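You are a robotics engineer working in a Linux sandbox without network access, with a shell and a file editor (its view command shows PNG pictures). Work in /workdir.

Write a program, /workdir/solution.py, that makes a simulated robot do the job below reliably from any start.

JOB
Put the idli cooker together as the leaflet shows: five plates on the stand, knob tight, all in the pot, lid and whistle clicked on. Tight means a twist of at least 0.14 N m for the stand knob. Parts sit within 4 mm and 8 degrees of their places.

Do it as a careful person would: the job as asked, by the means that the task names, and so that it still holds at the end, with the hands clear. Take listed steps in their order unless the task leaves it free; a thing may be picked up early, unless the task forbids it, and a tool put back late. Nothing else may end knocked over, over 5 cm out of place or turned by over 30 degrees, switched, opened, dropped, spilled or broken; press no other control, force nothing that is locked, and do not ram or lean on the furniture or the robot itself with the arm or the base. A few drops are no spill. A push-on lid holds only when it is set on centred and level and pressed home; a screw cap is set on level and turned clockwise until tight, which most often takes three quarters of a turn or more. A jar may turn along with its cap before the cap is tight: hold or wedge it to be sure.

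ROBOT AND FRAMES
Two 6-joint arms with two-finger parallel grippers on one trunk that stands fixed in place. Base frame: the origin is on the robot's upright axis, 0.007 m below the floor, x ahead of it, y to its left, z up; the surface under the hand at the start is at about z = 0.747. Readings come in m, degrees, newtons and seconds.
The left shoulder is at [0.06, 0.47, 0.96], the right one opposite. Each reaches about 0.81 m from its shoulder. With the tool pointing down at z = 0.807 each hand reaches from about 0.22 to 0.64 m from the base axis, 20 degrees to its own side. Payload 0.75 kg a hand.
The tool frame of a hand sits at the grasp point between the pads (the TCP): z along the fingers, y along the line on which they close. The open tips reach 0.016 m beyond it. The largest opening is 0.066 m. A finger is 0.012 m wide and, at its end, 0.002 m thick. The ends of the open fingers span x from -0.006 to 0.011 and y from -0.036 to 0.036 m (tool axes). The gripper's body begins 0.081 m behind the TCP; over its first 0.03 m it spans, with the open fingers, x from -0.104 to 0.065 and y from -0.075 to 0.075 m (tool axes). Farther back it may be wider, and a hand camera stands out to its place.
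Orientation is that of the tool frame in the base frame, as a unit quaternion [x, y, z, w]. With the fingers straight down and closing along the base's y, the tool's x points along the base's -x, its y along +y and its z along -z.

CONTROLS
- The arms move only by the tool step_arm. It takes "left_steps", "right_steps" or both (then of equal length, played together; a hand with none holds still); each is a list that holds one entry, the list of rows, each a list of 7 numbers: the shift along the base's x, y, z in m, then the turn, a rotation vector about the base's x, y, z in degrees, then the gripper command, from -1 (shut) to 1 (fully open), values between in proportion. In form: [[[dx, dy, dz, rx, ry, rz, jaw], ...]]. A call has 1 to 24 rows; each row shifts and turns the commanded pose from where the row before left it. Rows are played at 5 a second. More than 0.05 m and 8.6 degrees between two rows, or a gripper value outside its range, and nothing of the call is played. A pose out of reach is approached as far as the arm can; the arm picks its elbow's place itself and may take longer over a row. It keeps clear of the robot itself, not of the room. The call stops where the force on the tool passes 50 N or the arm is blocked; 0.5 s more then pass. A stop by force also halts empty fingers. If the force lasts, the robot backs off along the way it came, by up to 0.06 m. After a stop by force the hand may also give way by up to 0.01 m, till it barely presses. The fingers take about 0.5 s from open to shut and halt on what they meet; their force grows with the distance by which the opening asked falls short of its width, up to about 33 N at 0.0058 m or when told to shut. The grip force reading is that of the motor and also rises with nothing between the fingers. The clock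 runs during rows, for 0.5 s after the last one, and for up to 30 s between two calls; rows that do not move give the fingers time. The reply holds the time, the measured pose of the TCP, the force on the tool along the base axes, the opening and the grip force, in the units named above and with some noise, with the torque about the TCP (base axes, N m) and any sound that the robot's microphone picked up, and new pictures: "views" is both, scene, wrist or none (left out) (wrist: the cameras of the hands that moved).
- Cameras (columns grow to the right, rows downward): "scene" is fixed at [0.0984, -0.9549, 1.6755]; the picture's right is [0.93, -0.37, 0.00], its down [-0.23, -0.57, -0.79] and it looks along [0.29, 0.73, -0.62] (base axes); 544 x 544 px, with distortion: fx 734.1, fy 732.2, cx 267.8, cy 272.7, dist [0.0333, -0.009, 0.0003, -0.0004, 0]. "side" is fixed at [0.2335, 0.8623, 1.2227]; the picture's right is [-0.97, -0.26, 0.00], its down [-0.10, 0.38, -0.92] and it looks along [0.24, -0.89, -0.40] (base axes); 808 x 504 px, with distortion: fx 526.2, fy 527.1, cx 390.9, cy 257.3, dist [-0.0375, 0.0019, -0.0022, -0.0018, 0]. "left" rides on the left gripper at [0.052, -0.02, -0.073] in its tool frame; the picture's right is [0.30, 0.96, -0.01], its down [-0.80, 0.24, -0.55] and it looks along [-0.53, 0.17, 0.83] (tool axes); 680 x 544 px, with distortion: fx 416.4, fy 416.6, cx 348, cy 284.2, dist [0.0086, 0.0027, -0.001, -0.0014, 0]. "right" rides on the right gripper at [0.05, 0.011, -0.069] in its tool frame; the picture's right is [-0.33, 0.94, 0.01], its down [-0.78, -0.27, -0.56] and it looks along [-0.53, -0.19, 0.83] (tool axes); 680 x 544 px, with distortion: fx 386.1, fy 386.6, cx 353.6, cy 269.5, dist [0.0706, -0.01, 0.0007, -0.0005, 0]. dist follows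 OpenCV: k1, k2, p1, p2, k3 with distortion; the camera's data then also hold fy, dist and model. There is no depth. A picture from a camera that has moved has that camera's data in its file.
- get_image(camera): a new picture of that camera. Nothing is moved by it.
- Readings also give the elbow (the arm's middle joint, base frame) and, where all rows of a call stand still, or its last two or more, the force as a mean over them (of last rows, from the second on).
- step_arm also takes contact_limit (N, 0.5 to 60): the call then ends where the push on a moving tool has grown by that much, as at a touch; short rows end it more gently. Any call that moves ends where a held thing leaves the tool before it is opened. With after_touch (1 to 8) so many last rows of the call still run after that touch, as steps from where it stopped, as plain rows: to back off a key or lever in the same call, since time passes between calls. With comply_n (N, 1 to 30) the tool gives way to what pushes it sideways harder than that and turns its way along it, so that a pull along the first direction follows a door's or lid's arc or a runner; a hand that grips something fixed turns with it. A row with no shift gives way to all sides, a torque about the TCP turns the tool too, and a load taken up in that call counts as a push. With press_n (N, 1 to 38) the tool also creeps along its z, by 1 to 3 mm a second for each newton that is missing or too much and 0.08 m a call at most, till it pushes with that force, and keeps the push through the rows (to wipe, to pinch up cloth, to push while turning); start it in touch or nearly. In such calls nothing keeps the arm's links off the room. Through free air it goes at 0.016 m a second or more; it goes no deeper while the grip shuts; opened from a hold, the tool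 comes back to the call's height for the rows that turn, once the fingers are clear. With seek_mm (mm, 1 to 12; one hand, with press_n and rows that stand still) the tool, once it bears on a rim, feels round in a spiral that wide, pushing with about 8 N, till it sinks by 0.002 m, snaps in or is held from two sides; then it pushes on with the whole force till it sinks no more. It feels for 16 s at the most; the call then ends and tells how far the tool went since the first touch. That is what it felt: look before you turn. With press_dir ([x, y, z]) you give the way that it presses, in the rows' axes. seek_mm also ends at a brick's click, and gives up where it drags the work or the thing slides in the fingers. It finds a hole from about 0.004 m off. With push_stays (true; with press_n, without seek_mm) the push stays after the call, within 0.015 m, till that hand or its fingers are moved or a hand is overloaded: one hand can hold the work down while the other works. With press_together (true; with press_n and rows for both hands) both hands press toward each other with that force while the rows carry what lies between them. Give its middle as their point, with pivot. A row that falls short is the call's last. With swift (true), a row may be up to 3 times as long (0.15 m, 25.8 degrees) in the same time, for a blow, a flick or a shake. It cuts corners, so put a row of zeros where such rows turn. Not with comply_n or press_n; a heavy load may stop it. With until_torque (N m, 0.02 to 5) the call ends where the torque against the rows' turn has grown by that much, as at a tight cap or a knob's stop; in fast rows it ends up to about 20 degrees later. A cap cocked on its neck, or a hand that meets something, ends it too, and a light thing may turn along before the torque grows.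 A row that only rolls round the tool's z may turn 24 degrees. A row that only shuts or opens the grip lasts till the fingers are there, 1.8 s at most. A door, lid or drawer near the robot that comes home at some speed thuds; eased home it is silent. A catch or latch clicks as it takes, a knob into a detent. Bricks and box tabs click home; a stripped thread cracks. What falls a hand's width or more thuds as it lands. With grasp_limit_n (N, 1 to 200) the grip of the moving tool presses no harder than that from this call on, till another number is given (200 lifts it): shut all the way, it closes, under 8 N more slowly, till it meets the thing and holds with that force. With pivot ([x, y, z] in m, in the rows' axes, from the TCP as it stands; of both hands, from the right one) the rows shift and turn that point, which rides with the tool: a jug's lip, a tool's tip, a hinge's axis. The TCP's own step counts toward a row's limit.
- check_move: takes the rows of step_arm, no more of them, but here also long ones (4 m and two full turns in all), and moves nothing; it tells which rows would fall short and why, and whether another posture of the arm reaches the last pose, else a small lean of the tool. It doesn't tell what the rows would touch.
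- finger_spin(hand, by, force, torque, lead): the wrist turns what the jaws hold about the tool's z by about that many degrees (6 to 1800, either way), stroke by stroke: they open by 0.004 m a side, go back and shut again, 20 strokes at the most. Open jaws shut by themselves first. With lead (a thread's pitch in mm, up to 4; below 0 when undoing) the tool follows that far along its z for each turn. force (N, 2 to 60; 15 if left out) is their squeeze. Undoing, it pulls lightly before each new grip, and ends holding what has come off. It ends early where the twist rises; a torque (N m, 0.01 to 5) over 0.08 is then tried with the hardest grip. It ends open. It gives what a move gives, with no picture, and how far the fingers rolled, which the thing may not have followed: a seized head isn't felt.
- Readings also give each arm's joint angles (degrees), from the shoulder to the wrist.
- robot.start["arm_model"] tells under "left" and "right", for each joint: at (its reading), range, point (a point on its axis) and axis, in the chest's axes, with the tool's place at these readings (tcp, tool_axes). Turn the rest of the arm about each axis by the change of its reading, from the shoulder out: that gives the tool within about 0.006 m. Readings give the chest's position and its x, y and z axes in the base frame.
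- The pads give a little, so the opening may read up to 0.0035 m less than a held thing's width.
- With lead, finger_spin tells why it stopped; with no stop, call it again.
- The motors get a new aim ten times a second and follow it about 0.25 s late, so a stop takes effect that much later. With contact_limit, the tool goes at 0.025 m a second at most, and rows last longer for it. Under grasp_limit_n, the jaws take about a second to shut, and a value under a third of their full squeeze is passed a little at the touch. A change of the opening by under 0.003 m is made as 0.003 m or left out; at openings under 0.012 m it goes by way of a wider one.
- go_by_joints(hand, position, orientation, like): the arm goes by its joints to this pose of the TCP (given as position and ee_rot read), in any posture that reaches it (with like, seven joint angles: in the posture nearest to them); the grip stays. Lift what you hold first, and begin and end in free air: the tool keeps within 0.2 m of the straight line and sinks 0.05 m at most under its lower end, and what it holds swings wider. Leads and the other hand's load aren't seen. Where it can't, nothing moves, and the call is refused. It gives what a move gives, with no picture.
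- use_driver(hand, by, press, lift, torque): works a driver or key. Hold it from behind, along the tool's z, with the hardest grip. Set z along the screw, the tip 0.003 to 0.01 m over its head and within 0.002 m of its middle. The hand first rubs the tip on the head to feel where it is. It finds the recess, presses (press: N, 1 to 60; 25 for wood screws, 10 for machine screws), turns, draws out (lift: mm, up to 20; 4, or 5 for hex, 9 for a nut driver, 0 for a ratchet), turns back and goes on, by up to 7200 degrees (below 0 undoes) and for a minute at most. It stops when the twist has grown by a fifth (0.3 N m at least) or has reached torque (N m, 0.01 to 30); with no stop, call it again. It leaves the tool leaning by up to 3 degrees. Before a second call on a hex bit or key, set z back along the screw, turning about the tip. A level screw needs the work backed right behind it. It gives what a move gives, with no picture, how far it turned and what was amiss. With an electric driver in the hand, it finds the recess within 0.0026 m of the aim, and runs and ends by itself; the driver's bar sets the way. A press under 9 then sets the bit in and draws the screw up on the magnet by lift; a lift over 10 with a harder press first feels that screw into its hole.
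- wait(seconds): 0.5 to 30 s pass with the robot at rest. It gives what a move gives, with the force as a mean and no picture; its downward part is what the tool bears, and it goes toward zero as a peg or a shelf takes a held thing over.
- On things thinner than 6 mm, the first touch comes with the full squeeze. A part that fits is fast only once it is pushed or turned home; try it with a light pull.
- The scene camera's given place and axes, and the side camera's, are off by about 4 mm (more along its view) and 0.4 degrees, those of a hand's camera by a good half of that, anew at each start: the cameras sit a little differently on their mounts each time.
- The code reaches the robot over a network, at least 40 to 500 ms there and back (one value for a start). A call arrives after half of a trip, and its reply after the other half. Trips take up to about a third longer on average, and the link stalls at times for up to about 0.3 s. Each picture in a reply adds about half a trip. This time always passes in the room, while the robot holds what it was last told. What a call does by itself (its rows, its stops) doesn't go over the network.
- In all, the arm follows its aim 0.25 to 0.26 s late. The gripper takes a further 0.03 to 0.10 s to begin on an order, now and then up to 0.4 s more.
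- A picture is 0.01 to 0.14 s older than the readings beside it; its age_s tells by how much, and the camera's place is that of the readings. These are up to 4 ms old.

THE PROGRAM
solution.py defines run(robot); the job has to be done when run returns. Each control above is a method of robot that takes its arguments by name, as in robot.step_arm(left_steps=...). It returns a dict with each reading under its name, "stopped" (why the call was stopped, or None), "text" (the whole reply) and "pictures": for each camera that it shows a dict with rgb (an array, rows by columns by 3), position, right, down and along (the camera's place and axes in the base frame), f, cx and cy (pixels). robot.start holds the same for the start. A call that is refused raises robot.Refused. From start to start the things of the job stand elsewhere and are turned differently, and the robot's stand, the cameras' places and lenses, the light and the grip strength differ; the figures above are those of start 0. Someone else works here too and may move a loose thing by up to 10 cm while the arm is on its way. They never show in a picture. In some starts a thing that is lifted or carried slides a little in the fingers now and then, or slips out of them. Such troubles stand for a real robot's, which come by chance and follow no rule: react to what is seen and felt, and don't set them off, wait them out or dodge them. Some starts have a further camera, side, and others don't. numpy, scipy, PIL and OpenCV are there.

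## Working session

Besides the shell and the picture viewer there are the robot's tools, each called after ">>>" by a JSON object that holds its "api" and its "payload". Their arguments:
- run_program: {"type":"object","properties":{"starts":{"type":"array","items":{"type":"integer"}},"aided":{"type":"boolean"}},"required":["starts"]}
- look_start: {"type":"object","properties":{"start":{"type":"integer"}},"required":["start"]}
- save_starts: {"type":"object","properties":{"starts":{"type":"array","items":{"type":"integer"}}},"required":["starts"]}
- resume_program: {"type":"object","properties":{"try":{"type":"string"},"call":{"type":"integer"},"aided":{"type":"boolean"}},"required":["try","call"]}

Start 0 reads:
time: 0.0
left_position: [0.3468, 0.0718, 1.0212]
left_ee_rot: [0.0, 1.0, 0.007, -0.004]
left_ft_force: [0.5, -0.5, 0.6]
left_torque: [0.04, -0.03, -0.04]
left_width: 0.066
left_gripper_force: 0.1
left_joint angles: [54.2, 28.4, 0.0, 56.7, 0.0, 95.9, 54.2]
left_elbow: [0.1739, 0.312, 1.195]
right_position: [0.2989, -0.1902, 1.1181]
right_ee_rot: [-0.001, 1.0, -0.004, -0.004]
right_ft_force: [-0.1, -0.2, 1.1]
right_torque: [-0.01, 0.0, 0.01]
right_width: 0.066
right_gripper_force: 0.0
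right_joint angles: [49.5, 3.3, 0.0, 74.8, 0.0, 102.6, 49.4]
right_elbow: [0.1099, -0.4121, 1.2559]
chest position: [-0.0002, -0.0, 0.9599]
chest axes: [[1.0, -0.0001, 0.0], [0.0001, 1.0, 0.0], [0.0, 0.0, 1.0]]
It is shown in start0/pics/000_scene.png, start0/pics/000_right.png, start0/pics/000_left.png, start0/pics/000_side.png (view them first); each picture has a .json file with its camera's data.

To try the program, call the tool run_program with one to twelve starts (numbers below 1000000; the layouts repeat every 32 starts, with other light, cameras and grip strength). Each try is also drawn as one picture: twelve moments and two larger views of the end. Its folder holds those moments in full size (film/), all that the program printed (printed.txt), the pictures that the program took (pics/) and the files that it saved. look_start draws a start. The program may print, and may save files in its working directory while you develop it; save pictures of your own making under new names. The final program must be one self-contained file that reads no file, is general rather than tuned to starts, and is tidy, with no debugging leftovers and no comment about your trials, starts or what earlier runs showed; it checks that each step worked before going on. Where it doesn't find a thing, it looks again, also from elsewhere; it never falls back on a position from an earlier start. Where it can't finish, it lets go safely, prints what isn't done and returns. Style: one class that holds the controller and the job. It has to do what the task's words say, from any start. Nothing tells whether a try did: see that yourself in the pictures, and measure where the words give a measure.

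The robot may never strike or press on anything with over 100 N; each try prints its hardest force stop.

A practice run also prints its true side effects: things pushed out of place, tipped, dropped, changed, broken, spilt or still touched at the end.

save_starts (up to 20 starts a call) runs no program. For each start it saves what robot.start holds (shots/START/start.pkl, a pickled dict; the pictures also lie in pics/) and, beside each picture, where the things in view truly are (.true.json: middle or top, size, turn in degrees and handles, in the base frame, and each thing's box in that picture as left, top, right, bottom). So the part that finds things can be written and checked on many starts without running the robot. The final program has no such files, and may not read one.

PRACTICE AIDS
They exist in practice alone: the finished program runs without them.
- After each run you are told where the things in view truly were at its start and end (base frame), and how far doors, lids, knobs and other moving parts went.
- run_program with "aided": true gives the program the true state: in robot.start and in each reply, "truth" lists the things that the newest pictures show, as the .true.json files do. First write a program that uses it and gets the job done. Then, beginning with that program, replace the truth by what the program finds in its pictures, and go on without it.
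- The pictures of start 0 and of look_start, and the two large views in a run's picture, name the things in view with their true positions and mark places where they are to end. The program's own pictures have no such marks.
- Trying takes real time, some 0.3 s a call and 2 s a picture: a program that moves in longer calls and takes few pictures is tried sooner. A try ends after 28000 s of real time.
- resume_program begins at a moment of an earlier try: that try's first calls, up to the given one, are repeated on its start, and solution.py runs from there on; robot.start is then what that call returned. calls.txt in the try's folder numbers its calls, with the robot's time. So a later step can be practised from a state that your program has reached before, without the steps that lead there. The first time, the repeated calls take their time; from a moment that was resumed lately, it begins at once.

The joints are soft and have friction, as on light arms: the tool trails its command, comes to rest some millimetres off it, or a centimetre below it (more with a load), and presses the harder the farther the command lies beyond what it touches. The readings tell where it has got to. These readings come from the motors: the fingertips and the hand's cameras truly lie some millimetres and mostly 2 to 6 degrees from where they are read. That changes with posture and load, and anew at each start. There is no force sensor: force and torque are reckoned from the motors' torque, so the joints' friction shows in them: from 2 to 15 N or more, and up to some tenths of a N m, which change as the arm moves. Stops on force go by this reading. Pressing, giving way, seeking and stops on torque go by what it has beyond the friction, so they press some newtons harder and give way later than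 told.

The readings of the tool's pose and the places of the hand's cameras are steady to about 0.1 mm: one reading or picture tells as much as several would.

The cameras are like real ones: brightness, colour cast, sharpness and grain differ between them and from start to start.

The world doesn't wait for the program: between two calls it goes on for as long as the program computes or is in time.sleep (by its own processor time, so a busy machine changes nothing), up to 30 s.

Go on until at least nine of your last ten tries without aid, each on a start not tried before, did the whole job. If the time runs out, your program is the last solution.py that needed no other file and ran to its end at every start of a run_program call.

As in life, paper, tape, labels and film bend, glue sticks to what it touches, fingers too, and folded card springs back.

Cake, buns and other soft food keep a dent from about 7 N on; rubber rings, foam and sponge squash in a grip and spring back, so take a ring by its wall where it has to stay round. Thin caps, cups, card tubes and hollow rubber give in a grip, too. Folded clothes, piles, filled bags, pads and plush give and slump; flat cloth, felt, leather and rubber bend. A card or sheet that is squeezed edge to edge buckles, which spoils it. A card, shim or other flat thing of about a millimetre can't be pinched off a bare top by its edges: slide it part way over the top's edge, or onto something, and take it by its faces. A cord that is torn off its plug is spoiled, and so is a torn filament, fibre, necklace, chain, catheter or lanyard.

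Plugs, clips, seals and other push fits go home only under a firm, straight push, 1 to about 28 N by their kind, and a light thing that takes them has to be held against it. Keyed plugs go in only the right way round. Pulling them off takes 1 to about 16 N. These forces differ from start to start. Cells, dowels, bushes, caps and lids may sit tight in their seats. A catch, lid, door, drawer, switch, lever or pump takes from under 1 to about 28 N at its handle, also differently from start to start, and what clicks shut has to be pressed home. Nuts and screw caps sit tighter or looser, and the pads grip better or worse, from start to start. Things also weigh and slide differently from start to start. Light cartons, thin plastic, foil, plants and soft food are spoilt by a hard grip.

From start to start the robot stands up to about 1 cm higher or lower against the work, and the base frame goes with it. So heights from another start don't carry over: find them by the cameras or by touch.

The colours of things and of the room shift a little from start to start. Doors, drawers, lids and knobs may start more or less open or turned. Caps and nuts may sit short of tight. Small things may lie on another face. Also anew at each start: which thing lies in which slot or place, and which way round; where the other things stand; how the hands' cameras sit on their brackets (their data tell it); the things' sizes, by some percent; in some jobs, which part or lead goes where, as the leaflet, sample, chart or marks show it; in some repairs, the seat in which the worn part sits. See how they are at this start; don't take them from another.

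```bash
cd /workdir; ls -laR . | head -50; cat start0/pics/*.json; nproc; free -g; python3 -c "import cv2, scipy, numpy; print(cv2.__version__, scipy.__version__, numpy.__version__)"
```

```text
.:
total 16
drwxr-xr-x  4 agent agent 4096 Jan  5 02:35 .
drwxr-xr-x 22 root  root  4096 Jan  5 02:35 ..
drwxr-xr-x  2 agent agent 4096 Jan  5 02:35 pics
drwxr-xr-x  3 agent agent 4096 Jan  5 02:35 start0

./pics:
total 8
drwxr-xr-x 2 agent agent 4096 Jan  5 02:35 .
drwxr-xr-x 4 agent agent 4096 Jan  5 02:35 ..

./start0:
total 12
drwxr-xr-x 3 agent agent 4096 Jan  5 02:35 .
drwxr-xr-x 4 agent agent 4096 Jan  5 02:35 ..
drwxr-xr-x 2 agent agent 4096 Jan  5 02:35 pics

./start0/pics:
total 1956
drwxr-xr-x 2 agent agent   4096 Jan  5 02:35 .
drwxr-xr-x 3 agent agent   4096 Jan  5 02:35 ..
-rw-r--r-- 1 agent agent    274 Jan  1  1970 000_left.json
-rw-r--r-- 1 agent agent 422274 Jan  1  1970 000_left.png
-rw-r--r-- 1 agent agent    276 Jan  1  1970 000_right.json
-rw-r--r-- 1 agent agent 500008 Jan  1  1970 000_right.png
-rw-r--r-- 1 agent agent    275 Jan  1  1970 000_scene.json
-rw-r--r-- 1 agent agent 480458 Jan  1  1970 000_scene.png
-rw-r--r-- 1 agent agent    279 Jan  1  1970 000_side.json
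-rw-r--r-- 1 agent agent 564092 Jan  1  1970 000_side.png
{"position": [0.2945, 0.0504, 1.0952], "right": [-0.2948, 0.9553, 0.0249], "down": [0.8016, 0.2331, 0.5505], "along": [0.52, 0.1822, -0.8345], "f": 416.4, "cx": 348.0, "cy": 284.2, "fy": 416.6, "dist": [0.0086, 0.0027, -0.001, -0.0014, 0], "model": "radial", "age_s": 0.038}{"position": [0.2502, -0.1793, 1.1877], "right": [0.3314, 0.9432, -0.021], "down": [0.7876, -0.2644, 0.5565], "along": [0.5194, -0.201, -0.8306], "f": 386.1, "cx": 353.6, "cy": 269.5, "fy": 386.6, "dist": [0.0706, -0.01, 0.0007, -0.0005, 0], "model": "radial", "age_s": 0.039}{"position": [0.0984, -0.9549, 1.6755], "right": [0.9302, -0.3672, 0.0], "down": [-0.227, -0.575, -0.7861], "along": [0.2886, 0.7312, -0.6181], "f": 734.1, "cx": 267.8, "cy": 272.7, "fy": 732.2, "dist": [0.0333, -0.009, 0.0003, -0.0004, 0], "model": "radial", "age_s": 0.093}{"position": [0.2335, 0.8623, 1.2227], "right": [-0.9657, -0.2597, 0.0], "down": [-0.1032, 0.3839, -0.9176], "along": [0.2383, -0.8861, -0.3975], "f": 526.2, "cx": 390.9, "cy": 257.3, "fy": 527.1, "dist": [-0.0375, 0.0019, -0.0022, -0.0018, 0], "model": "radial", "age_s": 0.092}2
               total        used        free      shared  buff/cache   available
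Mem:               3           0           3           0           0           3
Swap:              0           0           0
4.12.0 1.16.1 2.3.5
```

View /workdir/start0/pics/000_scene.png

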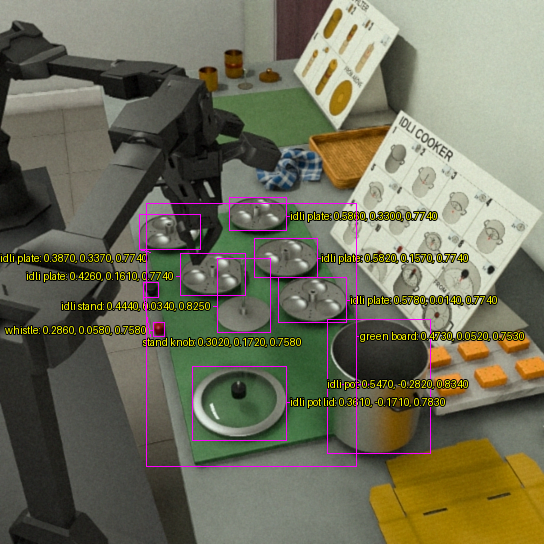

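View /workdir/start0/pics/000_right.png

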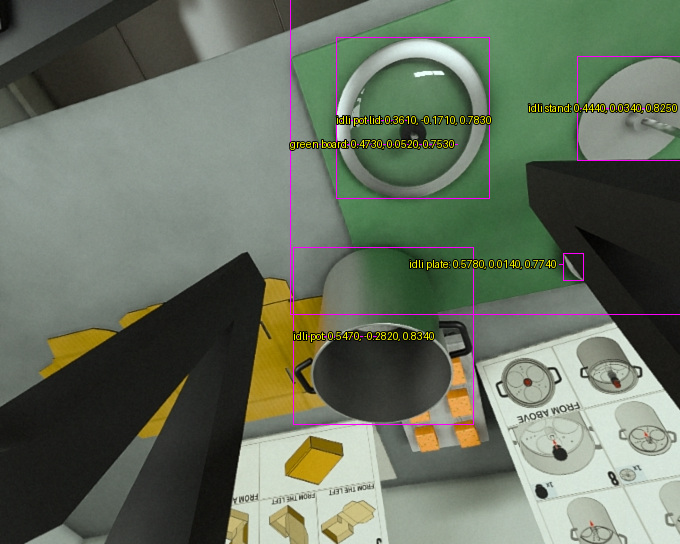

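View /workdir/start0/pics/000_left.png

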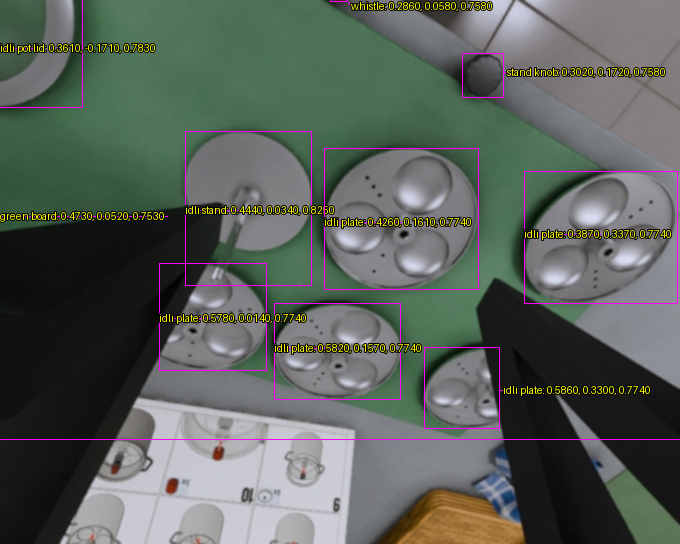

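View /workdir/start0/pics/000_side.png

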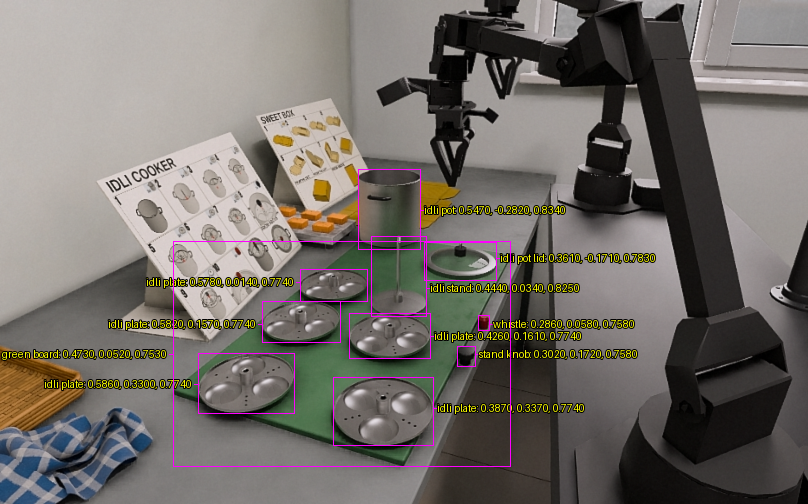

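>>> {"api": "save_starts", "payload": {"starts": [0,1,2,3,4,5,6,7,8,9,10,11,12,13,14,15,16,17,18,19]}}

```text
shots/0: start.pkl, pics/000_scene.true.json, pics/000_right.true.json, pics/000_left.true.json, pics/000_side.true.json
shots/1: start.pkl, pics/000_scene.true.json, pics/000_right.true.json, pics/000_left.true.json, pics/000_side.true.json
shots/2: start.pkl, pics/000_scene.true.json, pics/000_right.true.json, pics/000_left.true.json, pics/000_side.true.json
shots/3: start.pkl, pics/000_scene.true.json, pics/000_right.true.json, pics/000_left.true.json, pics/000_side.true.json
shots/4: start.pkl, pics/000_scene.true.json, pics/000_right.true.json, pics/000_left.true.json, pics/000_side.true.json
shots/5: start.pkl, pics/000_scene.true.json, pics/000_right.true.json, pics/000_left.true.json, pics/000_side.true.json
shots/6: start.pkl, pics/000_scene.true.json, pics/000_right.true.json, pics/000_left.true.json, pics/000_side.true.json
shots/7: start.pkl, pics/000_scene.true.json, pics/000_right.true.json, pics/000_left.true.json, pics/000_side.true.json
shots/8: start.pkl, pics/000_scene.true.json, pics/000_right.true.json, pics/000_left.true.json, pics/000_side.true.json
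shots/9: start.pkl, pics/000_scene.true.json, pics/000_right.true.json, pics/000_left.true.json, pics/000_side.true.json
shots/10: start.pkl, pics/000_scene.true.json, pics/000_right.true.json, pics/000_left.true.json, pics/000_side.true.json
shots/11: start.pkl, pics/000_scene.true.json, pics/000_right.true.json, pics/000_left.true.json, pics/000_side.true.json
shots/12: start.pkl, pics/000_scene.true.json, pics/000_right.true.json, pics/000_left.true.json, pics/000_side.true.json
shots/13: start.pkl, pics/000_scene.true.json, pics/000_right.true.json, pics/000_left.true.json, pics/000_side.true.json
shots/14: start.pkl, pics/000_scene.true.json, pics/000_right.true.json, pics/000_left.true.json, pics/000_side.true.json
shots/15: start.pkl, pics/000_scene.true.json, pics/000_right.true.json, pics/000_left.true.json, pics/000_side.true.json
shots/16: start.pkl, pics/000_scene.true.json, pics/000_right.true.json, pics/000_left.true.json, pics/000_side.true.json
shots/17: start.pkl, pics/000_scene.true.json, pics/000_right.true.json, pics/000_left.true.json, pics/000_side.true.json
shots/18: start.pkl, pics/000_scene.true.json, pics/000_right.true.json, pics/000_left.true.json, pics/000_side.true.json
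shots/19: start.pkl, pics/000_scene.true.json, pics/000_right.true.json, pics/000_left.true.json, pics/000_side.true.json
```

```bash
cd /workdir; ls shots shots/0 shots/0/pics; cat shots/0/pics/*scene.true.json; python3 -c "
import pickle
d=pickle.load(open('shots/0/start.pkl','rb'))
for k,v in d.items():
    if k!='pictures': print(k,v)
for k,v in d['pictures'].items():
    print(k,{a:(b if a!='rgb' else b.shape) for a,b in v.items()})
"
```

```text
shots:
0
1
10
11
12
13
14
15
16
17
18
19
2
3
4
5
6
7
8
9

shots/0:
pics
start.pkl

shots/0/pics:
000_left.json
000_left.png
000_left.true.json
000_right.json
000_right.png
000_right.true.json
000_scene.json
000_scene.png
000_scene.true.json
000_side.json
000_side.png
000_side.true.json
{"time_s": 0.0, "things": [{"name": "idli pot", "centre": [0.547, -0.282, 0.834], "size": [0.197, 0.145, 0.151], "yaw": 88.0, "tilt": 0, "foot_top_z": [0.758, 0.909], "box": [327, 319, 430, 453]}, {"name": "idli stand", "centre": [0.444, 0.034, 0.825], "size": [0.101, 0.101, 0.133], "yaw": 45.0, "tilt": 0, "foot_top_z": [0.758, 0.891], "box": [217, 258, 270, 332]}, {"name": "idli plate", "centre": [0.426, 0.161, 0.774], "size": [0.129, 0.129, 0.03], "yaw": 85.0, "tilt": 0, "foot_top_z": [0.758, 0.789], "box": [180, 253, 245, 295]}, {"name": "idli plate", "centre": [0.387, 0.337, 0.774], "size": [0.129, 0.129, 0.03], "yaw": 7.0, "tilt": 0, "foot_top_z": [0.758, 0.789], "box": [139, 214, 200, 249]}, {"name": "idli plate", "centre": [0.582, 0.157, 0.774], "size": [0.129, 0.129, 0.03], "yaw": -161.0, "tilt": 0, "foot_top_z": [0.758, 0.789], "box": [254, 238, 317, 277]}, {"name": "idli plate", "centre": [0.586, 0.33, 0.774], "size": [0.129, 0.129, 0.03], "yaw": 87.0, "tilt": 0, "foot_top_z": [0.758, 0.789], "box": [229, 197, 286, 230]}, {"name":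 "idli plate", "centre": [0.578, 0.014, 0.774], "size": [0.129, 0.129, 0.03], "yaw": 89.0, "tilt": 0, "foot_top_z": [0.758, 0.789], "box": [278, 277, 346, 322]}, {"name": "stand knob", "centre": [0.302, 0.172, 0.758], "size": [0.027, 0.027, 0.022], "yaw": -81.0, "tilt": 0, "foot_top_z": [0.747, 0.77], "box": [143, 282, 158, 297]}, {"name": "idli pot lid", "centre": [0.361, -0.171, 0.783], "size": [0.154, 0.154, 0.05], "yaw": -74.0, "tilt": 0, "foot_top_z": [0.758, 0.808], "handles": [[0.361, -0.171, 0.79]], "box": [192, 366, 286, 440]}, {"name": "whistle", "centre": [0.286, 0.058, 0.758], "size": [0.018, 0.018, 0.021], "yaw": 129.0, "tilt": 0, "foot_top_z": [0.747, 0.768], "box": [153, 322, 164, 336]}, {"name": "green board", "centre": [0.473, 0.052, 0.753], "size": [0.667, 0.349, 0.011], "yaw": -97.0, "tilt": 0, "foot_top_z": [0.747, 0.758], "box": [146, 203, 356, 466]}]}stopped None
text time: 0.0
left_position: [0.3468, 0.0718, 1.0212]
left_ee_rot: [0.0, 1.0, 0.007, -0.004]
left_ft_force: [0.5, -0.5, 0.6]
left_torque: [0.04, -0.03, -0.04]
left_width: 0.066
left_gripper_force: 0.1
left_joint angles: [54.2, 28.4, 0.0, 56.7, 0.0, 95.9, 54.2]
left_elbow: [0.1739, 0.312, 1.195]
right_position: [0.2989, -0.1902, 1.1181]
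right_ee_rot: [-0.001, 1.0, -0.004, -0.004]
right_ft_force: [-0.1, -0.2, 1.1]
right_torque: [-0.01, 0.0, 0.01]
right_width: 0.066
right_gripper_force: 0.0
right_joint angles: [49.5, 3.3, 0.0, 74.8, 0.0, 102.6, 49.4]
right_elbow: [0.1099, -0.4121, 1.2559]
chest position: [-0.0002, -0.0, 0.9599]
chest axes: [[1.0, -0.0001, 0.0], [0.0001, 1.0, 0.0], [0.0, 0.0, 1.0]]
time 0.0
left_position [0.3468, 0.0718, 1.0212]
left_ee_rot [0.0, 1.0, 0.007, -0.004]
left_ft_force [0.5, -0.5, 0.6]
left_torque [0.04, -0.03, -0.04]
left_width 0.066
left_gripper_force 0.1
left_joint angles [54.2, 28.4, 0.0, 56.7, 0.0, 95.9, 54.2]
left_elbow [0.1739, 0.312, 1.195]
right_position [0.2989, -0.1902, 1.1181]
right_ee_rot [-0.001, 1.0, -0.004, -0.004]
right_ft_force [-0.1, -0.2, 1.1]
right_torque [-0.01, 0.0, 0.01]
right_width 0.066
right_gripper_force 0.0
right_joint angles [49.5, 3.3, 0.0, 74.8, 0.0, 102.6, 49.4]
right_elbow [0.1099, -0.4121, 1.2559]
chest position [-0.0002, -0.0, 0.9599]
chest axes [[1.0, -0.0001, 0.0], [0.0001, 1.0, 0.0], [0.0, 0.0, 1.0]]
arm_model {'left': {'at': [54.24, 28.43, 0.0, 56.72, 0.0, 95.86, 54.19], 'range': [[-175.0, 175.0], [-104.0, 70.0], [0.0, 0.0], [2.0, 178.0], [-175.0, 175.0], [-105.0, 126.0], [-175.0, 175.0]], 'point': [[0.06, 0.47, -0.0481], [0.06, 0.47, 0.0], [0.06, 0.47, 0.0], [0.1741, 0.3116, 0.2355], [0.2905, 0.1499, 0.2524], [0.3487, 0.069, 0.2609], [0.3477, 0.0705, 0.1561]], 'axis': [[0.0, 0.0, -1.0], [0.8115, 0.5844, 0.0], [0.0, 0.0, 0.0], [0.8115, 0.5844, 0.0], [-0.5823, 0.8086, -0.0846], [0.8115, 0.5844, 0.0], [0.0102, -0.0142, 0.9998]], 'slides': [False, False, False, False, False, False, False], 'tcp': [0.3468, 0.0719, 0.0611], 'tool_axes': [[-1.0, 0.0, 0.0094], [0.0002, 0.9999, 0.0142], [-0.0094, 0.0142, -0.9999]]}, 'right': {'at': [49.49, 3.34, 0.0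, 74.78, 0.04, 102.61, 49.39], 'range': [[-175.0, 175.0], [-104.0, 70.0], [0.0, 0.0], [2.0, 178.0], [-175.0, 175.0], [-105.0, 126.0], [-175.0, 175.0]], 'point': [[0.06, -0.47, -0.048], [0.06, -0.47, 0.0], [0.06, -0.47, 0.0], [0.11, -0.4115, 0.296], [0.2371, -0.2627, 0.3372], [0.3007, -0.1883, 0.3578], [0.2998, -0.1893, 0.253]], 'axis': [[0.0, 0.0, 1.0], [-0.7603, 0.6496, 0.0], [0.0, 0.0, 0.0], [-0.7603, 0.6496, 0.0], [0.6357, 0.744, 0.2058], [-0.7604, 0.6495, 0.0007], [-0.0089, -0.0093, -0.9999]], 'slides': [False, False, False, False, False, False, False], 'tcp': [0.299, -0.1902, 0.158], 'tool_axes': [[-1.0, -0.0011, 0.0081], [-0.0011, 1.0, -0.0093], [-0.0081, -0.0093, -0.9999]]}}
scene {'position': array([ 0.0984, -0.9549,  1.6755]), 'right': array([ 0.9302, -0.3672,  0.    ]), 'down': array([-0.227 , -0.575 , -0.7861]), 'along': array([ 0.2886,  0.7312, -0.6181]), 'f': 734.1, 'cx': 267.8, 'cy': 272.7, 'fy': 732.2, 'dist': array([ 0.0333, -0.009 ,  0.0003, -0.0004,  0.    ]), 'model': 'radial', 'age_s': 0.093, 'rgb': (544, 544, 3)}
right {'position': array([ 0.2502, -0.1793,  1.1877]), 'right': array([ 0.3314,  0.9432, -0.021 ]), 'down': array([ 0.7876, -0.2644,  0.5565]), 'along': array([ 0.5194, -0.201 , -0.8306]), 'f': 386.1, 'cx': 353.6, 'cy': 269.5, 'fy': 386.6, 'dist': array([ 0.0706, -0.01  ,  0.0007, -0.0005,  0.    ]), 'model': 'radial', 'age_s': 0.039, 'rgb': (544, 680, 3)}
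left {'position': array([0.2945, 0.0504, 1.0952]), 'right': array([-0.2948,  0.9553,  0.0249]), 'down': array([0.8016, 0.2331, 0.5505]), 'along': array([ 0.52  ,  0.1822, -0.8345]), 'f': 416.4, 'cx': 348.0, 'cy': 284.2, 'fy': 416.6, 'dist': array([ 0.0086,  0.0027, -0.001 , -0.0014,  0.    ]), 'model': 'radial', 'age_s': 0.038, 'rgb': (544, 680, 3)}
side {'position': array([0.2335, 0.8623, 1.2227]), 'right': array([-0.9657, -0.2597,  0.    ]), 'down': array([-0.1032,  0.3839, -0.9176]), 'along': array([ 0.2383, -0.8861, -0.3975]), 'f': 526.2, 'cx': 390.9, 'cy': 257.3, 'fy': 527.1, 'dist': array([-0.0375,  0.0019, -0.0022, -0.0018,  0.    ]), 'model': 'radial', 'age_s': 0.092, 'rgb': (504, 808, 3)}
```

>>> {"api": "save_starts", "payload": {"starts": [20,21,22,23,24,25,26,27,28,29,30,31,32,33,34,35,36,37,38,39]}}

```text
shots/20: start.pkl, pics/000_scene.true.json, pics/000_right.true.json, pics/000_left.true.json, pics/000_side.true.json
shots/21: start.pkl, pics/000_scene.true.json, pics/000_right.true.json, pics/000_left.true.json, pics/000_side.true.json
shots/22: start.pkl, pics/000_scene.true.json, pics/000_right.true.json, pics/000_left.true.json, pics/000_side.true.json
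shots/23: start.pkl, pics/000_scene.true.json, pics/000_right.true.json, pics/000_left.true.json, pics/000_side.true.json
shots/24: start.pkl, pics/000_scene.true.json, pics/000_right.true.json, pics/000_left.true.json, pics/000_side.true.json
shots/25: start.pkl, pics/000_scene.true.json, pics/000_right.true.json, pics/000_left.true.json, pics/000_side.true.json
shots/26: start.pkl, pics/000_scene.true.json, pics/000_right.true.json, pics/000_left.true.json, pics/000_side.true.json
shots/27: start.pkl, pics/000_scene.true.json, pics/000_right.true.json, pics/000_left.true.json, pics/000_side.true.json
shots/28: start.pkl, pics/000_scene.true.json, pics/000_right.true.json, pics/000_left.true.json, pics/000_side.true.json
shots/29: start.pkl, pics/000_scene.true.json, pics/000_right.true.json, pics/000_left.true.json, pics/000_side.true.json
shots/30: start.pkl, pics/000_scene.true.json, pics/000_right.true.json, pics/000_left.true.json, pics/000_side.true.json
shots/31: start.pkl, pics/000_scene.true.json, pics/000_right.true.json, pics/000_left.true.json, pics/000_side.true.json
shots/32: start.pkl, pics/000_scene.true.json, pics/000_right.true.json, pics/000_left.true.json, pics/000_side.true.json
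shots/33: start.pkl, pics/000_scene.true.json, pics/000_right.true.json, pics/000_left.true.json, pics/000_side.true.json
shots/34: start.pkl, pics/000_scene.true.json, pics/000_right.true.json, pics/000_left.true.json, pics/000_side.true.json
shots/35: start.pkl, pics/000_scene.true.json, pics/000_right.true.json, pics/000_left.true.json, pics/000_side.true.json
shots/36: start.pkl, pics/000_scene.true.json, pics/000_right.true.json, pics/000_left.true.json, pics/000_side.true.json
shots/37: start.pkl, pics/000_scene.true.json, pics/000_right.true.json, pics/000_left.true.json, pics/000_side.true.json
shots/38: start.pkl, pics/000_scene.true.json, pics/000_right.true.json, pics/000_left.true.json, pics/000_side.true.json
shots/39: start.pkl, pics/000_scene.true.json, pics/000_right.true.json, pics/000_left.true.json, pics/000_side.true.json
```

```bash
cd /workdir; mkdir -p dev; cat > dev/common.py <<'E'
import json,glob,pickle,numpy as np,cv2,os
def truth(s):
    T=[]
    for c in ('scene','side','left','right'):
        f=f'/workdir/shots/{s}/pics/000_{c}.true.json'
        if os.path.exists(f):
            for t in json.load(open(f))['things']:
                if not any(u['name']==t['name'] and u.get('centre')==t.get('centre') for u in T): T.append(t)
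    return T
def start(s): return pickle.load(open(f'/workdir/shots/{s}/start.pkl','rb'))
def mosaic(ims,cols,out,scale=1.0):
    h=max(i.shape[0] for i in ims); w=max(i.shape[1] for i in ims)
    rows=(len(ims)+cols-1)//cols
    M=np.zeros((rows*h,cols*w,3),np.uint8)
    for k,i in enumerate(ims):
        if i.ndim==2: i=np.dstack([i]*3)
        M[k//cols*h:k//cols*h+i.shape[0],k%cols*w:k%cols*w+i.shape[1]]=i
    if scale!=1: M=cv2.resize(M,None,fx=scale,fy=scale,interpolation=cv2.INTER_AREA if scale<1 else cv2.INTER_CUBIC)
    cv2.imwrite(out,M[...,::-1])
E
cd dev; python3 -c "
from common import *
for s in range(40):
    d=start(s)
    print('---',s,list(d['pictures']),d['left_position'],d['right_position'],d['pictures']['scene']['position'],d['pictures']['scene']['rgb'].shape,d['pictures']['scene']['f'])
    for t in truth(s):
        if s<8 or s in (32,33): print('   ',t['name'],t.get('centre'),t['size'],t['yaw'],t['tilt'],t['foot_top_z'],t.get('handles',''))
mosaic([start(s)['pictures']['scene']['rgb'] for s in range(12)],4,'m0.png',0.9)
"
```

```text
--- 0 ['scene', 'right', 'left', 'side'] [0.3468, 0.0718, 1.0212] [0.2989, -0.1902, 1.1181] [ 0.0984 -0.9549  1.6755] (544, 544, 3) 734.1
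    idli pot [0.547, -0.282, 0.834] [0.197, 0.145, 0.151] 88.0 0 [0.758, 0.909] 
    idli stand [0.444, 0.034, 0.825] [0.101, 0.101, 0.133] 45.0 0 [0.758, 0.891] 
    idli plate [0.426, 0.161, 0.774] [0.129, 0.129, 0.03] 85.0 0 [0.758, 0.789] 
    idli plate [0.387, 0.337, 0.774] [0.129, 0.129, 0.03] 7.0 0 [0.758, 0.789] 
    idli plate [0.582, 0.157, 0.774] [0.129, 0.129, 0.03] -161.0 0 [0.758, 0.789] 
    idli plate [0.586, 0.33, 0.774] [0.129, 0.129, 0.03] 87.0 0 [0.758, 0.789] 
    idli plate [0.578, 0.014, 0.774] [0.129, 0.129, 0.03] 89.0 0 [0.758, 0.789] 
    stand knob [0.302, 0.172, 0.758] [0.027, 0.027, 0.022] -81.0 0 [0.747, 0.77] 
    idli pot lid [0.361, -0.171, 0.783] [0.154, 0.154, 0.05] -74.0 0 [0.758, 0.808] [[0.361, -0.171, 0.79]]
    whistle [0.286, 0.058, 0.758] [0.018, 0.018, 0.021] 129.0 0 [0.747, 0.768] 
    green board [0.473, 0.052, 0.753] [0.667, 0.349, 0.011] -97.0 0 [0.747, 0.758] 
--- 1 ['scene', 'right', 'left', 'side'] [0.2647, 0.12, 1.0896] [0.3217, -0.1482, 1.0662] [0.282  0.8293 1.4972] (544, 544, 3) 499.7
    idli pot [0.618, -0.084, 0.829] [0.202, 0.149, 0.154] -83.0 0 [0.752, 0.907] 
    idli stand [0.457, 0.078, 0.82] [0.104, 0.104, 0.136] -51.0 0 [0.752, 0.888] 
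    idli plate [0.42, 0.194, 0.768] [0.132, 0.132, 0.031] 83.0 0 [0.752, 0.783] 
    idli plate [0.378, 0.413, 0.768] [0.132, 0.132, 0.031] -56.0 0 [0.752, 0.783] 
    idli plate [0.562, 0.244, 0.768] [0.132, 0.132, 0.031] 166.0 0 [0.752, 0.783] 
    idli plate [0.564, 0.403, 0.768] [0.132, 0.132, 0.031] -140.0 0 [0.752, 0.783] 
    idli plate [0.627, 0.091, 0.768] [0.132, 0.132, 0.031] -128.0 0 [0.752, 0.783] 
    stand knob [0.336, 0.089, 0.764] [0.027, 0.027, 0.023] 64.0 0 [0.752, 0.775] 
    idli pot lid [0.429, -0.195, 0.778] [0.158, 0.158, 0.051] -84.0 0 [0.752, 0.803] [[0.429, -0.195, 0.784]]
    whistle [0.324, 0.049, 0.763] [0.019, 0.019, 0.021] 140.0 0 [0.752, 0.774] 
    green board [0.502, 0.111, 0.746] [0.695, 0.363, 0.012] -88.0 0 [0.74, 0.752] 
--- 2 ['scene', 'right', 'left', 'side'] [0.2743, 0.0953, 1.0828] [0.3083, -0.1736, 1.1082] [ 0.2467 -0.6125  1.5451] (544, 544, 3) 682.9
    idli pot [0.573, -0.187, 0.821] [0.202, 0.149, 0.155] -73.0 0 [0.744, 0.899] 
    idli stand [0.429, 0.022, 0.812] [0.104, 0.104, 0.136] -85.0 0 [0.744, 0.88] 
    idli plate [0.359, 0.121, 0.76] [0.132, 0.132, 0.031] 114.0 0 [0.744, 0.775] 
    idli plate [0.294, 0.367, 0.757] [0.132, 0.132, 0.031] -151.0 11 [0.723, 0.79] 
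    idli plate [0.524, 0.163, 0.76] [0.132, 0.132, 0.031] 179.0 0 [0.744, 0.775] 
    idli plate [0.494, 0.313, 0.76] [0.132, 0.132, 0.031] -170.0 0 [0.744, 0.775] 
    idli plate [0.565, -0.004, 0.76] [0.132, 0.132, 0.031] -97.0 0 [0.744, 0.775] 
    stand knob [0.323, 0.012, 0.756] [0.027, 0.027, 0.023] 64.0 0 [0.744, 0.767] 
    idli pot lid [0.397, -0.152, 0.77] [0.158, 0.158, 0.051] 60.0 0 [0.744, 0.795] [[0.397, -0.152, 0.776]]
    whistle [0.301, -0.041, 0.755] [0.019, 0.019, 0.022] 135.0 0 [0.744, 0.766] 
    green board [0.445, 0.044, 0.738] [0.682, 0.366, 0.011] -83.0 0 [0.733, 0.744] 
--- 3 ['scene', 'right', 'left', 'side'] [0.2849, 0.0587, 1.0763] [0.3183, -0.1533, 1.0258] [0.7895 0.5609 1.6471] (544, 544, 3) 530.9
    idli pot [0.539, -0.189, 0.838] [0.205, 0.151, 0.157] -110.0 0 [0.76, 0.917] 
    idli stand [0.4, -0.02, 0.829] [0.105, 0.105, 0.138] -158.0 0 [0.76, 0.898] 
    idli plate [0.352, 0.118, 0.776] [0.134, 0.134, 0.032] 80.0 0 [0.76, 0.792] 
    idli plate [0.329, 0.354, 0.775] [0.134, 0.134, 0.032] 143.0 5 [0.751, 0.799] 
    idli plate [0.508, 0.14, 0.776] [0.134, 0.134, 0.032] 172.0 0 [0.76, 0.792] 
    idli plate [0.549, 0.283, 0.776] [0.134, 0.134, 0.032] -149.0 0 [0.76, 0.792] 
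    idli plate [0.563, -0.024, 0.776] [0.134, 0.134, 0.032] -125.0 0 [0.76, 0.792] 
    stand knob [0.28, -0.014, 0.772] [0.028, 0.028, 0.023] 130.0 0 [0.76, 0.783] 
    idli pot lid [0.383, -0.27, 0.786] [0.16, 0.16, 0.052] 39.0 0 [0.76, 0.812] [[0.383, -0.27, 0.793]]
    whistle [0.385, -0.094, 0.771] [0.019, 0.019, 0.022] 79.0 0 [0.76, 0.782] 
    green board [0.439, 0.038, 0.754] [0.659, 0.364, 0.012] -91.0 0 [0.748, 0.76] Traceback (most recent call last):
  File "<string>", line 7, in <module>
    if s<8 or s in (32,33): print('   ',t['name'],t.get('centre'),t['size'],t['yaw'],t['tilt'],t['foot_top_z'],t.get('handles',''))
                                                                  ~^^^^^^^^
KeyError: 'size'
```

View /workdir/dev/m0.png

```text
The path /workdir/dev/m0.png does not exist. Please provide a valid path.
```

```bash
cd /workdir/dev; python3 -c "
from common import *
import collections
names=collections.Counter()
for s in range(40):
    d=start(s)
    T=truth(s)
    for t in T: names[t['name']]+=1
    g=lambda n:[t for t in T if t['name']==n]
    f=lambda t:'(%.2f %.2f%s)'%(t['centre'][0],t['centre'][1],' T%d'%t['tilt'] if t['tilt'] else '')+('*' if abs(t['foot_top_z'][0]-g('green board')[0]['foot_top_z'][1])>0.002 else '')
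    print(s,'S' if 'side' in d['pictures'] else '-',np.round(d['pictures']['scene']['position'],1),'D',g('idli plate')[0]['size'][0],g('green board')[0]['foot_top_z'],' '.join(k+''.join(f(t) for t in g(n)) for k,n in [('pot','idli pot'),('st','idli stand'),('pl','idli plate'),('kn','stand knob'),('lid','idli pot lid'),('wh','whistle')]),g('idli pot')[0]['yaw'])
print(names)
print([t for t in truth(3) if 'size' not in t])
mosaic([start(s)['pictures']['scene']['rgb'] for s in range(12)],4,'m0.png',0.9)
"
```

```text
0 S [ 0.1 -1.   1.7] D 0.129 [0.747, 0.758] pot(0.55 -0.28) st(0.44 0.03) pl(0.43 0.16)(0.39 0.34)(0.58 0.16)(0.59 0.33)(0.58 0.01) kn(0.30 0.17)* lid(0.36 -0.17) wh(0.29 0.06)* 88.0
1 S [0.3 0.8 1.5] D 0.132 [0.74, 0.752] pot(0.62 -0.08) st(0.46 0.08) pl(0.42 0.19)(0.38 0.41)(0.56 0.24)(0.56 0.40)(0.63 0.09) kn(0.34 0.09) lid(0.43 -0.20) wh(0.32 0.05) -83.0
2 S [ 0.2 -0.6  1.5] D 0.132 [0.733, 0.744] pot(0.57 -0.19) st(0.43 0.02) pl(0.36 0.12)(0.29 0.37 T11)*(0.52 0.16)(0.49 0.31)(0.56 -0.00) kn(0.32 0.01) lid(0.40 -0.15) wh(0.30 -0.04) -73.0
3 S [0.8 0.6 1.6] D 0.134 [0.748, 0.76] pot(0.54 -0.19) st(0.40 -0.02) pl(0.35 0.12)(0.33 0.35 T5)*(0.51 0.14)(0.55 0.28)(0.56 -0.02) kn(0.28 -0.01) lid(0.38 -0.27) wh(0.39 -0.09) -110.0
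4 S [0.3 0.5 1.7] D 0.134 [0.748, 0.76] pot(0.54 -0.23) st(0.42 -0.05) pl(0.40 0.10)(0.37 0.28)(0.56 0.12)(0.55 0.28)(0.55 -0.05) kn(0.28 -0.07) lid(0.33 -0.23) wh(0.32 0.01) -100.0
5 S [0.2 0.9 1.5] D 0.129 [0.745, 0.756] pot(0.55 -0.04) st(0.38 0.15) pl(0.33 0.28)(0.29 0.44)(0.50 0.32)(0.51 0.51 T4)*(0.55 0.14) kn(0.29 0.12) lid(0.39 -0.06) wh(0.34 0.07) -90.0
6 S [0.2 0.8 1.5] D 0.131 [0.732, 0.744] pot(0.55 -0.11) st(0.44 0.07) pl(0.37 0.20)(0.38 0.45 T11)*(0.55 0.22)(0.57 0.37)(0.57 0.07) kn(0.36 0.06) lid(0.38 -0.12) wh(0.28 -0.01)* -93.0
7 S [0.2 1.  1.8] D 0.132 [0.738, 0.75] pot(0.59 -0.09) st(0.48 0.09) pl(0.44 0.27)(0.42 0.44)(0.61 0.24)(0.62 0.42)(0.62 0.09) kn(0.33 0.09) lid(0.36 -0.05) wh(0.37 0.13) -104.0
8 S [0.1 0.7 1.6] D 0.133 [0.742, 0.753] pot(0.55 -0.04) st(0.40 0.07) pl(0.33 0.25)(0.28 0.43)(0.51 0.27)(0.47 0.45)(0.55 0.12) kn(0.29 0.14) lid(0.38 -0.09) wh(0.28 0.07) -97.0
9 S [0.1 0.8 1.9] D 0.128 [0.737, 0.749] pot(0.53 -0.24) st(0.42 -0.02) pl(0.37 0.11)(0.36 0.37 T13)*(0.52 0.17)(0.57 0.31)(0.56 -0.01) kn(0.29 0.03) lid(0.31 -0.24 T1) wh(0.36 0.23) 70.0
10 S [0.2 0.9 1.4] D 0.129 [0.742, 0.753] pot(0.53 -0.10) st(0.37 0.09) pl(0.37 0.22)(0.32 0.47 T12)*(0.51 0.27)(0.52 0.42)(0.56 0.07) kn(0.28 0.12) lid(0.34 -0.12) wh(0.27 0.05) -104.0
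11 S [0.2 0.7 1.5] D 0.133 [0.733, 0.744] pot(0.57 -0.23) st(0.41 -0.11) pl(0.40 0.14)(0.43 0.30)(0.58 0.10)(0.61 0.26)(0.60 -0.05) kn(0.30 0.05) lid(0.34 -0.28) wh(0.33 -0.03) -89.0
12 S [0.3 0.7 1.5] D 0.132 [0.742, 0.753] pot(0.58 -0.21) st(0.43 -0.02) pl(0.42 0.13)(0.44 0.29)(0.58 0.12)(0.58 0.30)(0.59 -0.02) kn(0.34 0.05) lid(0.39 -0.16) wh(0.40 -0.30) -93.0
13 S [0.3 0.7 1.6] D 0.13 [0.735, 0.746] pot(0.60 -0.08) st(0.47 0.10) pl(0.42 0.30)(0.43 0.43)(0.59 0.28)(0.62 0.43)(0.60 0.12) kn(0.33 0.29)* lid(0.39 -0.12) wh(0.38 0.13) -80.0
14 S [ 0.2 -0.8  1.6] D 0.126 [0.745, 0.756] pot(0.56 -0.05) st(0.42 0.12) pl(0.37 0.26)(0.33 0.41)(0.51 0.28)(0.48 0.45)(0.56 0.15) kn(0.31 0.14) lid(0.35 -0.09) wh(0.39 0.02) -76.0
15 S [0.4 0.8 1.7] D 0.126 [0.75, 0.761] pot(0.59 -0.09) st(0.45 0.12) pl(0.39 0.24)(0.31 0.45 T3)*(0.53 0.26)(0.51 0.43)(0.57 0.12) kn(0.47 0.01) lid(0.39 -0.13) wh(0.36 0.04) -84.0
16 S [ 0.3 -0.4  1.6] D 0.132 [0.733, 0.744] pot(0.57 -0.05) st(0.41 0.14) pl(0.36 0.29)(0.30 0.43)(0.53 0.30)(0.52 0.44)(0.57 0.14) kn(0.30 0.03) lid(0.37 -0.09) wh(0.34 0.02) -103.0
17 S [ 0.3 -0.6  1.5] D 0.126 [0.746, 0.758] pot(0.57 -0.17) st(0.41 0.01) pl(0.36 0.13)(0.34 0.33)(0.54 0.15)(0.54 0.29)(0.58 0.02) kn(0.41 -0.08) lid(0.39 -0.18) wh(0.29 0.11) -86.0
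18 S [ 0.3 -0.9  1.6] D 0.132 [0.743, 0.755] pot(0.61 -0.15) st(0.44 0.12) pl(0.41 0.25)(0.35 0.39)(0.57 0.24)(0.58 0.42)(0.58 0.10) kn(0.31 0.00)* lid(0.39 -0.10) wh(0.42 0.01) 76.0
19 S [0.1 0.9 1.5] D 0.132 [0.743, 0.755] pot(0.57 0.01) st(0.42 0.19) pl(0.39 0.35)(0.30 0.59 T12)*(0.54 0.37)(0.52 0.55)(0.56 0.23) kn(0.27 0.31)* lid(0.38 -0.10 T7)* wh(0.37 0.13) -96.0
20 S [0.4 0.9 1.5] D 0.13 [0.735, 0.747] pot(0.57 -0.20) st(0.45 0.12) pl(0.42 0.27)(0.40 0.45 T2)*(0.57 0.24)(0.61 0.40)(0.57 0.09) kn(0.49 -0.06) lid(0.38 -0.08) wh(0.31 0.12) -97.0
21 S [-0.   0.8  1.9] D 0.129 [0.743, 0.755] pot(0.60 -0.16) st(0.44 0.03) pl(0.31 0.17)(0.35 0.35)(0.53 0.20)(0.52 0.36)(0.57 0.05) kn(0.34 0.07) lid(0.39 -0.27 T7)* wh(0.37 -0.05) -82.0
22 S [0.1 0.8 1.5] D 0.135 [0.739, 0.751] pot(0.59 -0.07) st(0.45 0.14) pl(0.37 0.28)(0.32 0.46)(0.56 0.28)(0.54 0.44)(0.62 0.12) kn(0.32 0.03) lid(0.40 -0.09) wh(0.37 0.02) 76.0
23 S [ 0.4 -0.7  1.5] D 0.126 [0.738, 0.75] pot(0.58 -0.21) st(0.46 0.01) pl(0.40 0.17)(0.35 0.40 T5)*(0.57 0.20)(0.52 0.36)(0.57 0.05) kn(0.32 -0.02) lid(0.39 -0.25) wh(0.32 0.13) -75.0
24 S [ 0.7 -0.5  1.6] D 0.131 [0.73, 0.742] pot(0.51 -0.15) st(0.41 0.04) pl(0.38 0.18)(0.32 0.40)(0.54 0.20)(0.53 0.36)(0.53 0.04) kn(0.29 -0.08) lid(0.33 -0.20) wh(0.39 -0.03) -74.0
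25 S [0.3 0.8 1.5] D 0.132 [0.742, 0.754] pot(0.57 -0.07) st(0.45 0.07) pl(0.42 0.24)(0.42 0.40)(0.58 0.23)(0.60 0.41)(0.61 0.07) kn(0.31 0.18) lid(0.40 -0.07) wh(0.30 0.09) -91.0
26 S [ 0.9 -0.8  1.7] D 0.127 [0.743, 0.755] pot(0.55 -0.08) st(0.44 0.07) pl(0.35 0.22)(0.31 0.41)(0.52 0.26)(0.54 0.40)(0.57 0.12) kn(0.31 0.06) lid(0.38 -0.14) wh(0.39 -0.02) -83.0
27 S [ 0.4 -0.5  1.5] D 0.134 [0.736, 0.748] pot(0.52 -0.02) st(0.43 0.17) pl(0.35 0.36)(0.36 0.54 T12)*(0.53 0.31)(0.57 0.45)(0.58 0.16) kn(0.36 0.21) lid(0.34 -0.07) wh(0.29 0.06) -98.0
28 S [ 0.9 -0.2  1.5] D 0.128 [0.747, 0.758] pot(0.54 -0.02) st(0.41 0.18) pl(0.33 0.31)(0.28 0.52 T12)*(0.51 0.30)(0.49 0.46)(0.55 0.16) kn(0.28 0.10) lid(0.36 -0.06) wh(0.31 0.03) -81.0
29 S [0.2 0.9 1.5] D 0.131 [0.737, 0.748] pot(0.51 -0.03) st(0.40 0.17) pl(0.38 0.32)(0.36 0.54 T10)*(0.54 0.31)(0.57 0.49 T2)*(0.57 0.15) kn(0.28 0.11) lid(0.35 -0.08) wh(0.28 0.14) -80.0
30 S [ 0.4 -0.7  1.5] D 0.127 [0.745, 0.757] pot(0.55 -0.22) st(0.40 -0.09) pl(0.40 0.10)(0.38 0.31)(0.55 0.13)(0.57 0.30)(0.57 -0.01) kn(0.36 0.01) lid(0.39 -0.27) wh(0.34 -0.03) -85.0
31 S [ 0.7 -0.6  1.6] D 0.132 [0.733, 0.744] pot(0.56 -0.25) st(0.40 -0.09) pl(0.40 0.07)(0.36 0.29 T12)*(0.54 0.08)(0.57 0.22)(0.59 -0.07) kn(0.34 -0.18) lid(0.34 -0.30) wh(0.28 0.03)* -88.0
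32 S [0.1 0.9 1.8] D 0.129 [0.747, 0.758] pot(0.55 -0.28) st(0.44 0.03) pl(0.43 0.16)(0.39 0.34)(0.58 0.16)(0.59 0.33)(0.58 0.01) kn(0.30 0.17)* lid(0.36 -0.17) wh(0.29 0.06)* 88.0
33 S [0.2 1.2 1.6] D 0.132 [0.74, 0.752] pot(0.62 -0.08) st(0.46 0.08) pl(0.42 0.19)(0.38 0.41)(0.56 0.24)(0.56 0.40)(0.63 0.09) kn(0.34 0.09) lid(0.43 -0.20) wh(0.32 0.05) -83.0
34 S [ 0.1 -0.9  1.7] D 0.132 [0.733, 0.744] pot(0.57 -0.19) st(0.43 0.02) pl(0.36 0.12)(0.29 0.37 T11)*(0.52 0.16)(0.49 0.31)(0.56 -0.00) kn(0.32 0.01) lid(0.40 -0.15) wh(0.30 -0.04) -73.0
35 S [-0.3  0.7  2.3] D 0.134 [0.748, 0.76] pot(0.54 -0.19) st(0.40 -0.02) pl(0.35 0.12)(0.33 0.35 T5)*(0.51 0.14)(0.55 0.28)(0.56 -0.02) kn(0.28 -0.01) lid(0.38 -0.27) wh(0.39 -0.09) -110.0
36 S [0.3 0.6 1.6] D 0.134 [0.748, 0.76] pot(0.54 -0.23) st(0.42 -0.05) pl(0.40 0.10)(0.37 0.28)(0.56 0.12)(0.55 0.28)(0.55 -0.05) kn(0.28 -0.07) lid(0.33 -0.23) wh(0.32 0.01) -100.0
37 S [ 0.1 -0.3  1.6] D 0.129 [0.745, 0.756] pot(0.55 -0.04) st(0.38 0.15) pl(0.33 0.28)(0.29 0.44)(0.50 0.32)(0.51 0.51 T4)*(0.55 0.14) kn(0.29 0.12) lid(0.39 -0.06) wh(0.34 0.07) -90.0
38 S [-0.   0.8  1.4] D 0.131 [0.732, 0.744] pot(0.55 -0.11) st(0.44 0.07) pl(0.37 0.20)(0.38 0.45 T11)*(0.55 0.22)(0.57 0.37)(0.57 0.07) kn(0.36 0.06) lid(0.38 -0.12) wh(0.28 -0.01)* -93.0
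39 S [0.3 0.9 1.9] D 0.132 [0.738, 0.75] pot(0.59 -0.09) st(0.48 0.09) pl(0.44 0.27)(0.42 0.44)(0.61 0.24)(0.62 0.42)(0.62 0.09) kn(0.33 0.09) lid(0.36 -0.05) wh(0.37 0.13) -104.0
Counter({'idli plate': 200, 'idli pot': 40, 'idli stand': 40, 'stand knob': 40, 'idli pot lid': 40, 'whistle': 40, 'green board': 40, 'mango sweet': 24, 'yellow sweet box right front ear': 19, 'yellow sweet box inner wall': 10, 'yellow sweet box wall top': 4, 'idli cooker leaflet': 2})
[{'name': 'yellow sweet box right front ear', 'centre': [0.51, -0.399, 0.75], 'handles': [[0.515, -0.377, 0.75]], 'moves': 'turns', 'axis': [1.0, -0.01, 0.0], 'pivot': [0.509, -0.427, 0.75], 'now': -0.0, 'shut_open': [90.0, 0.0]}]
```

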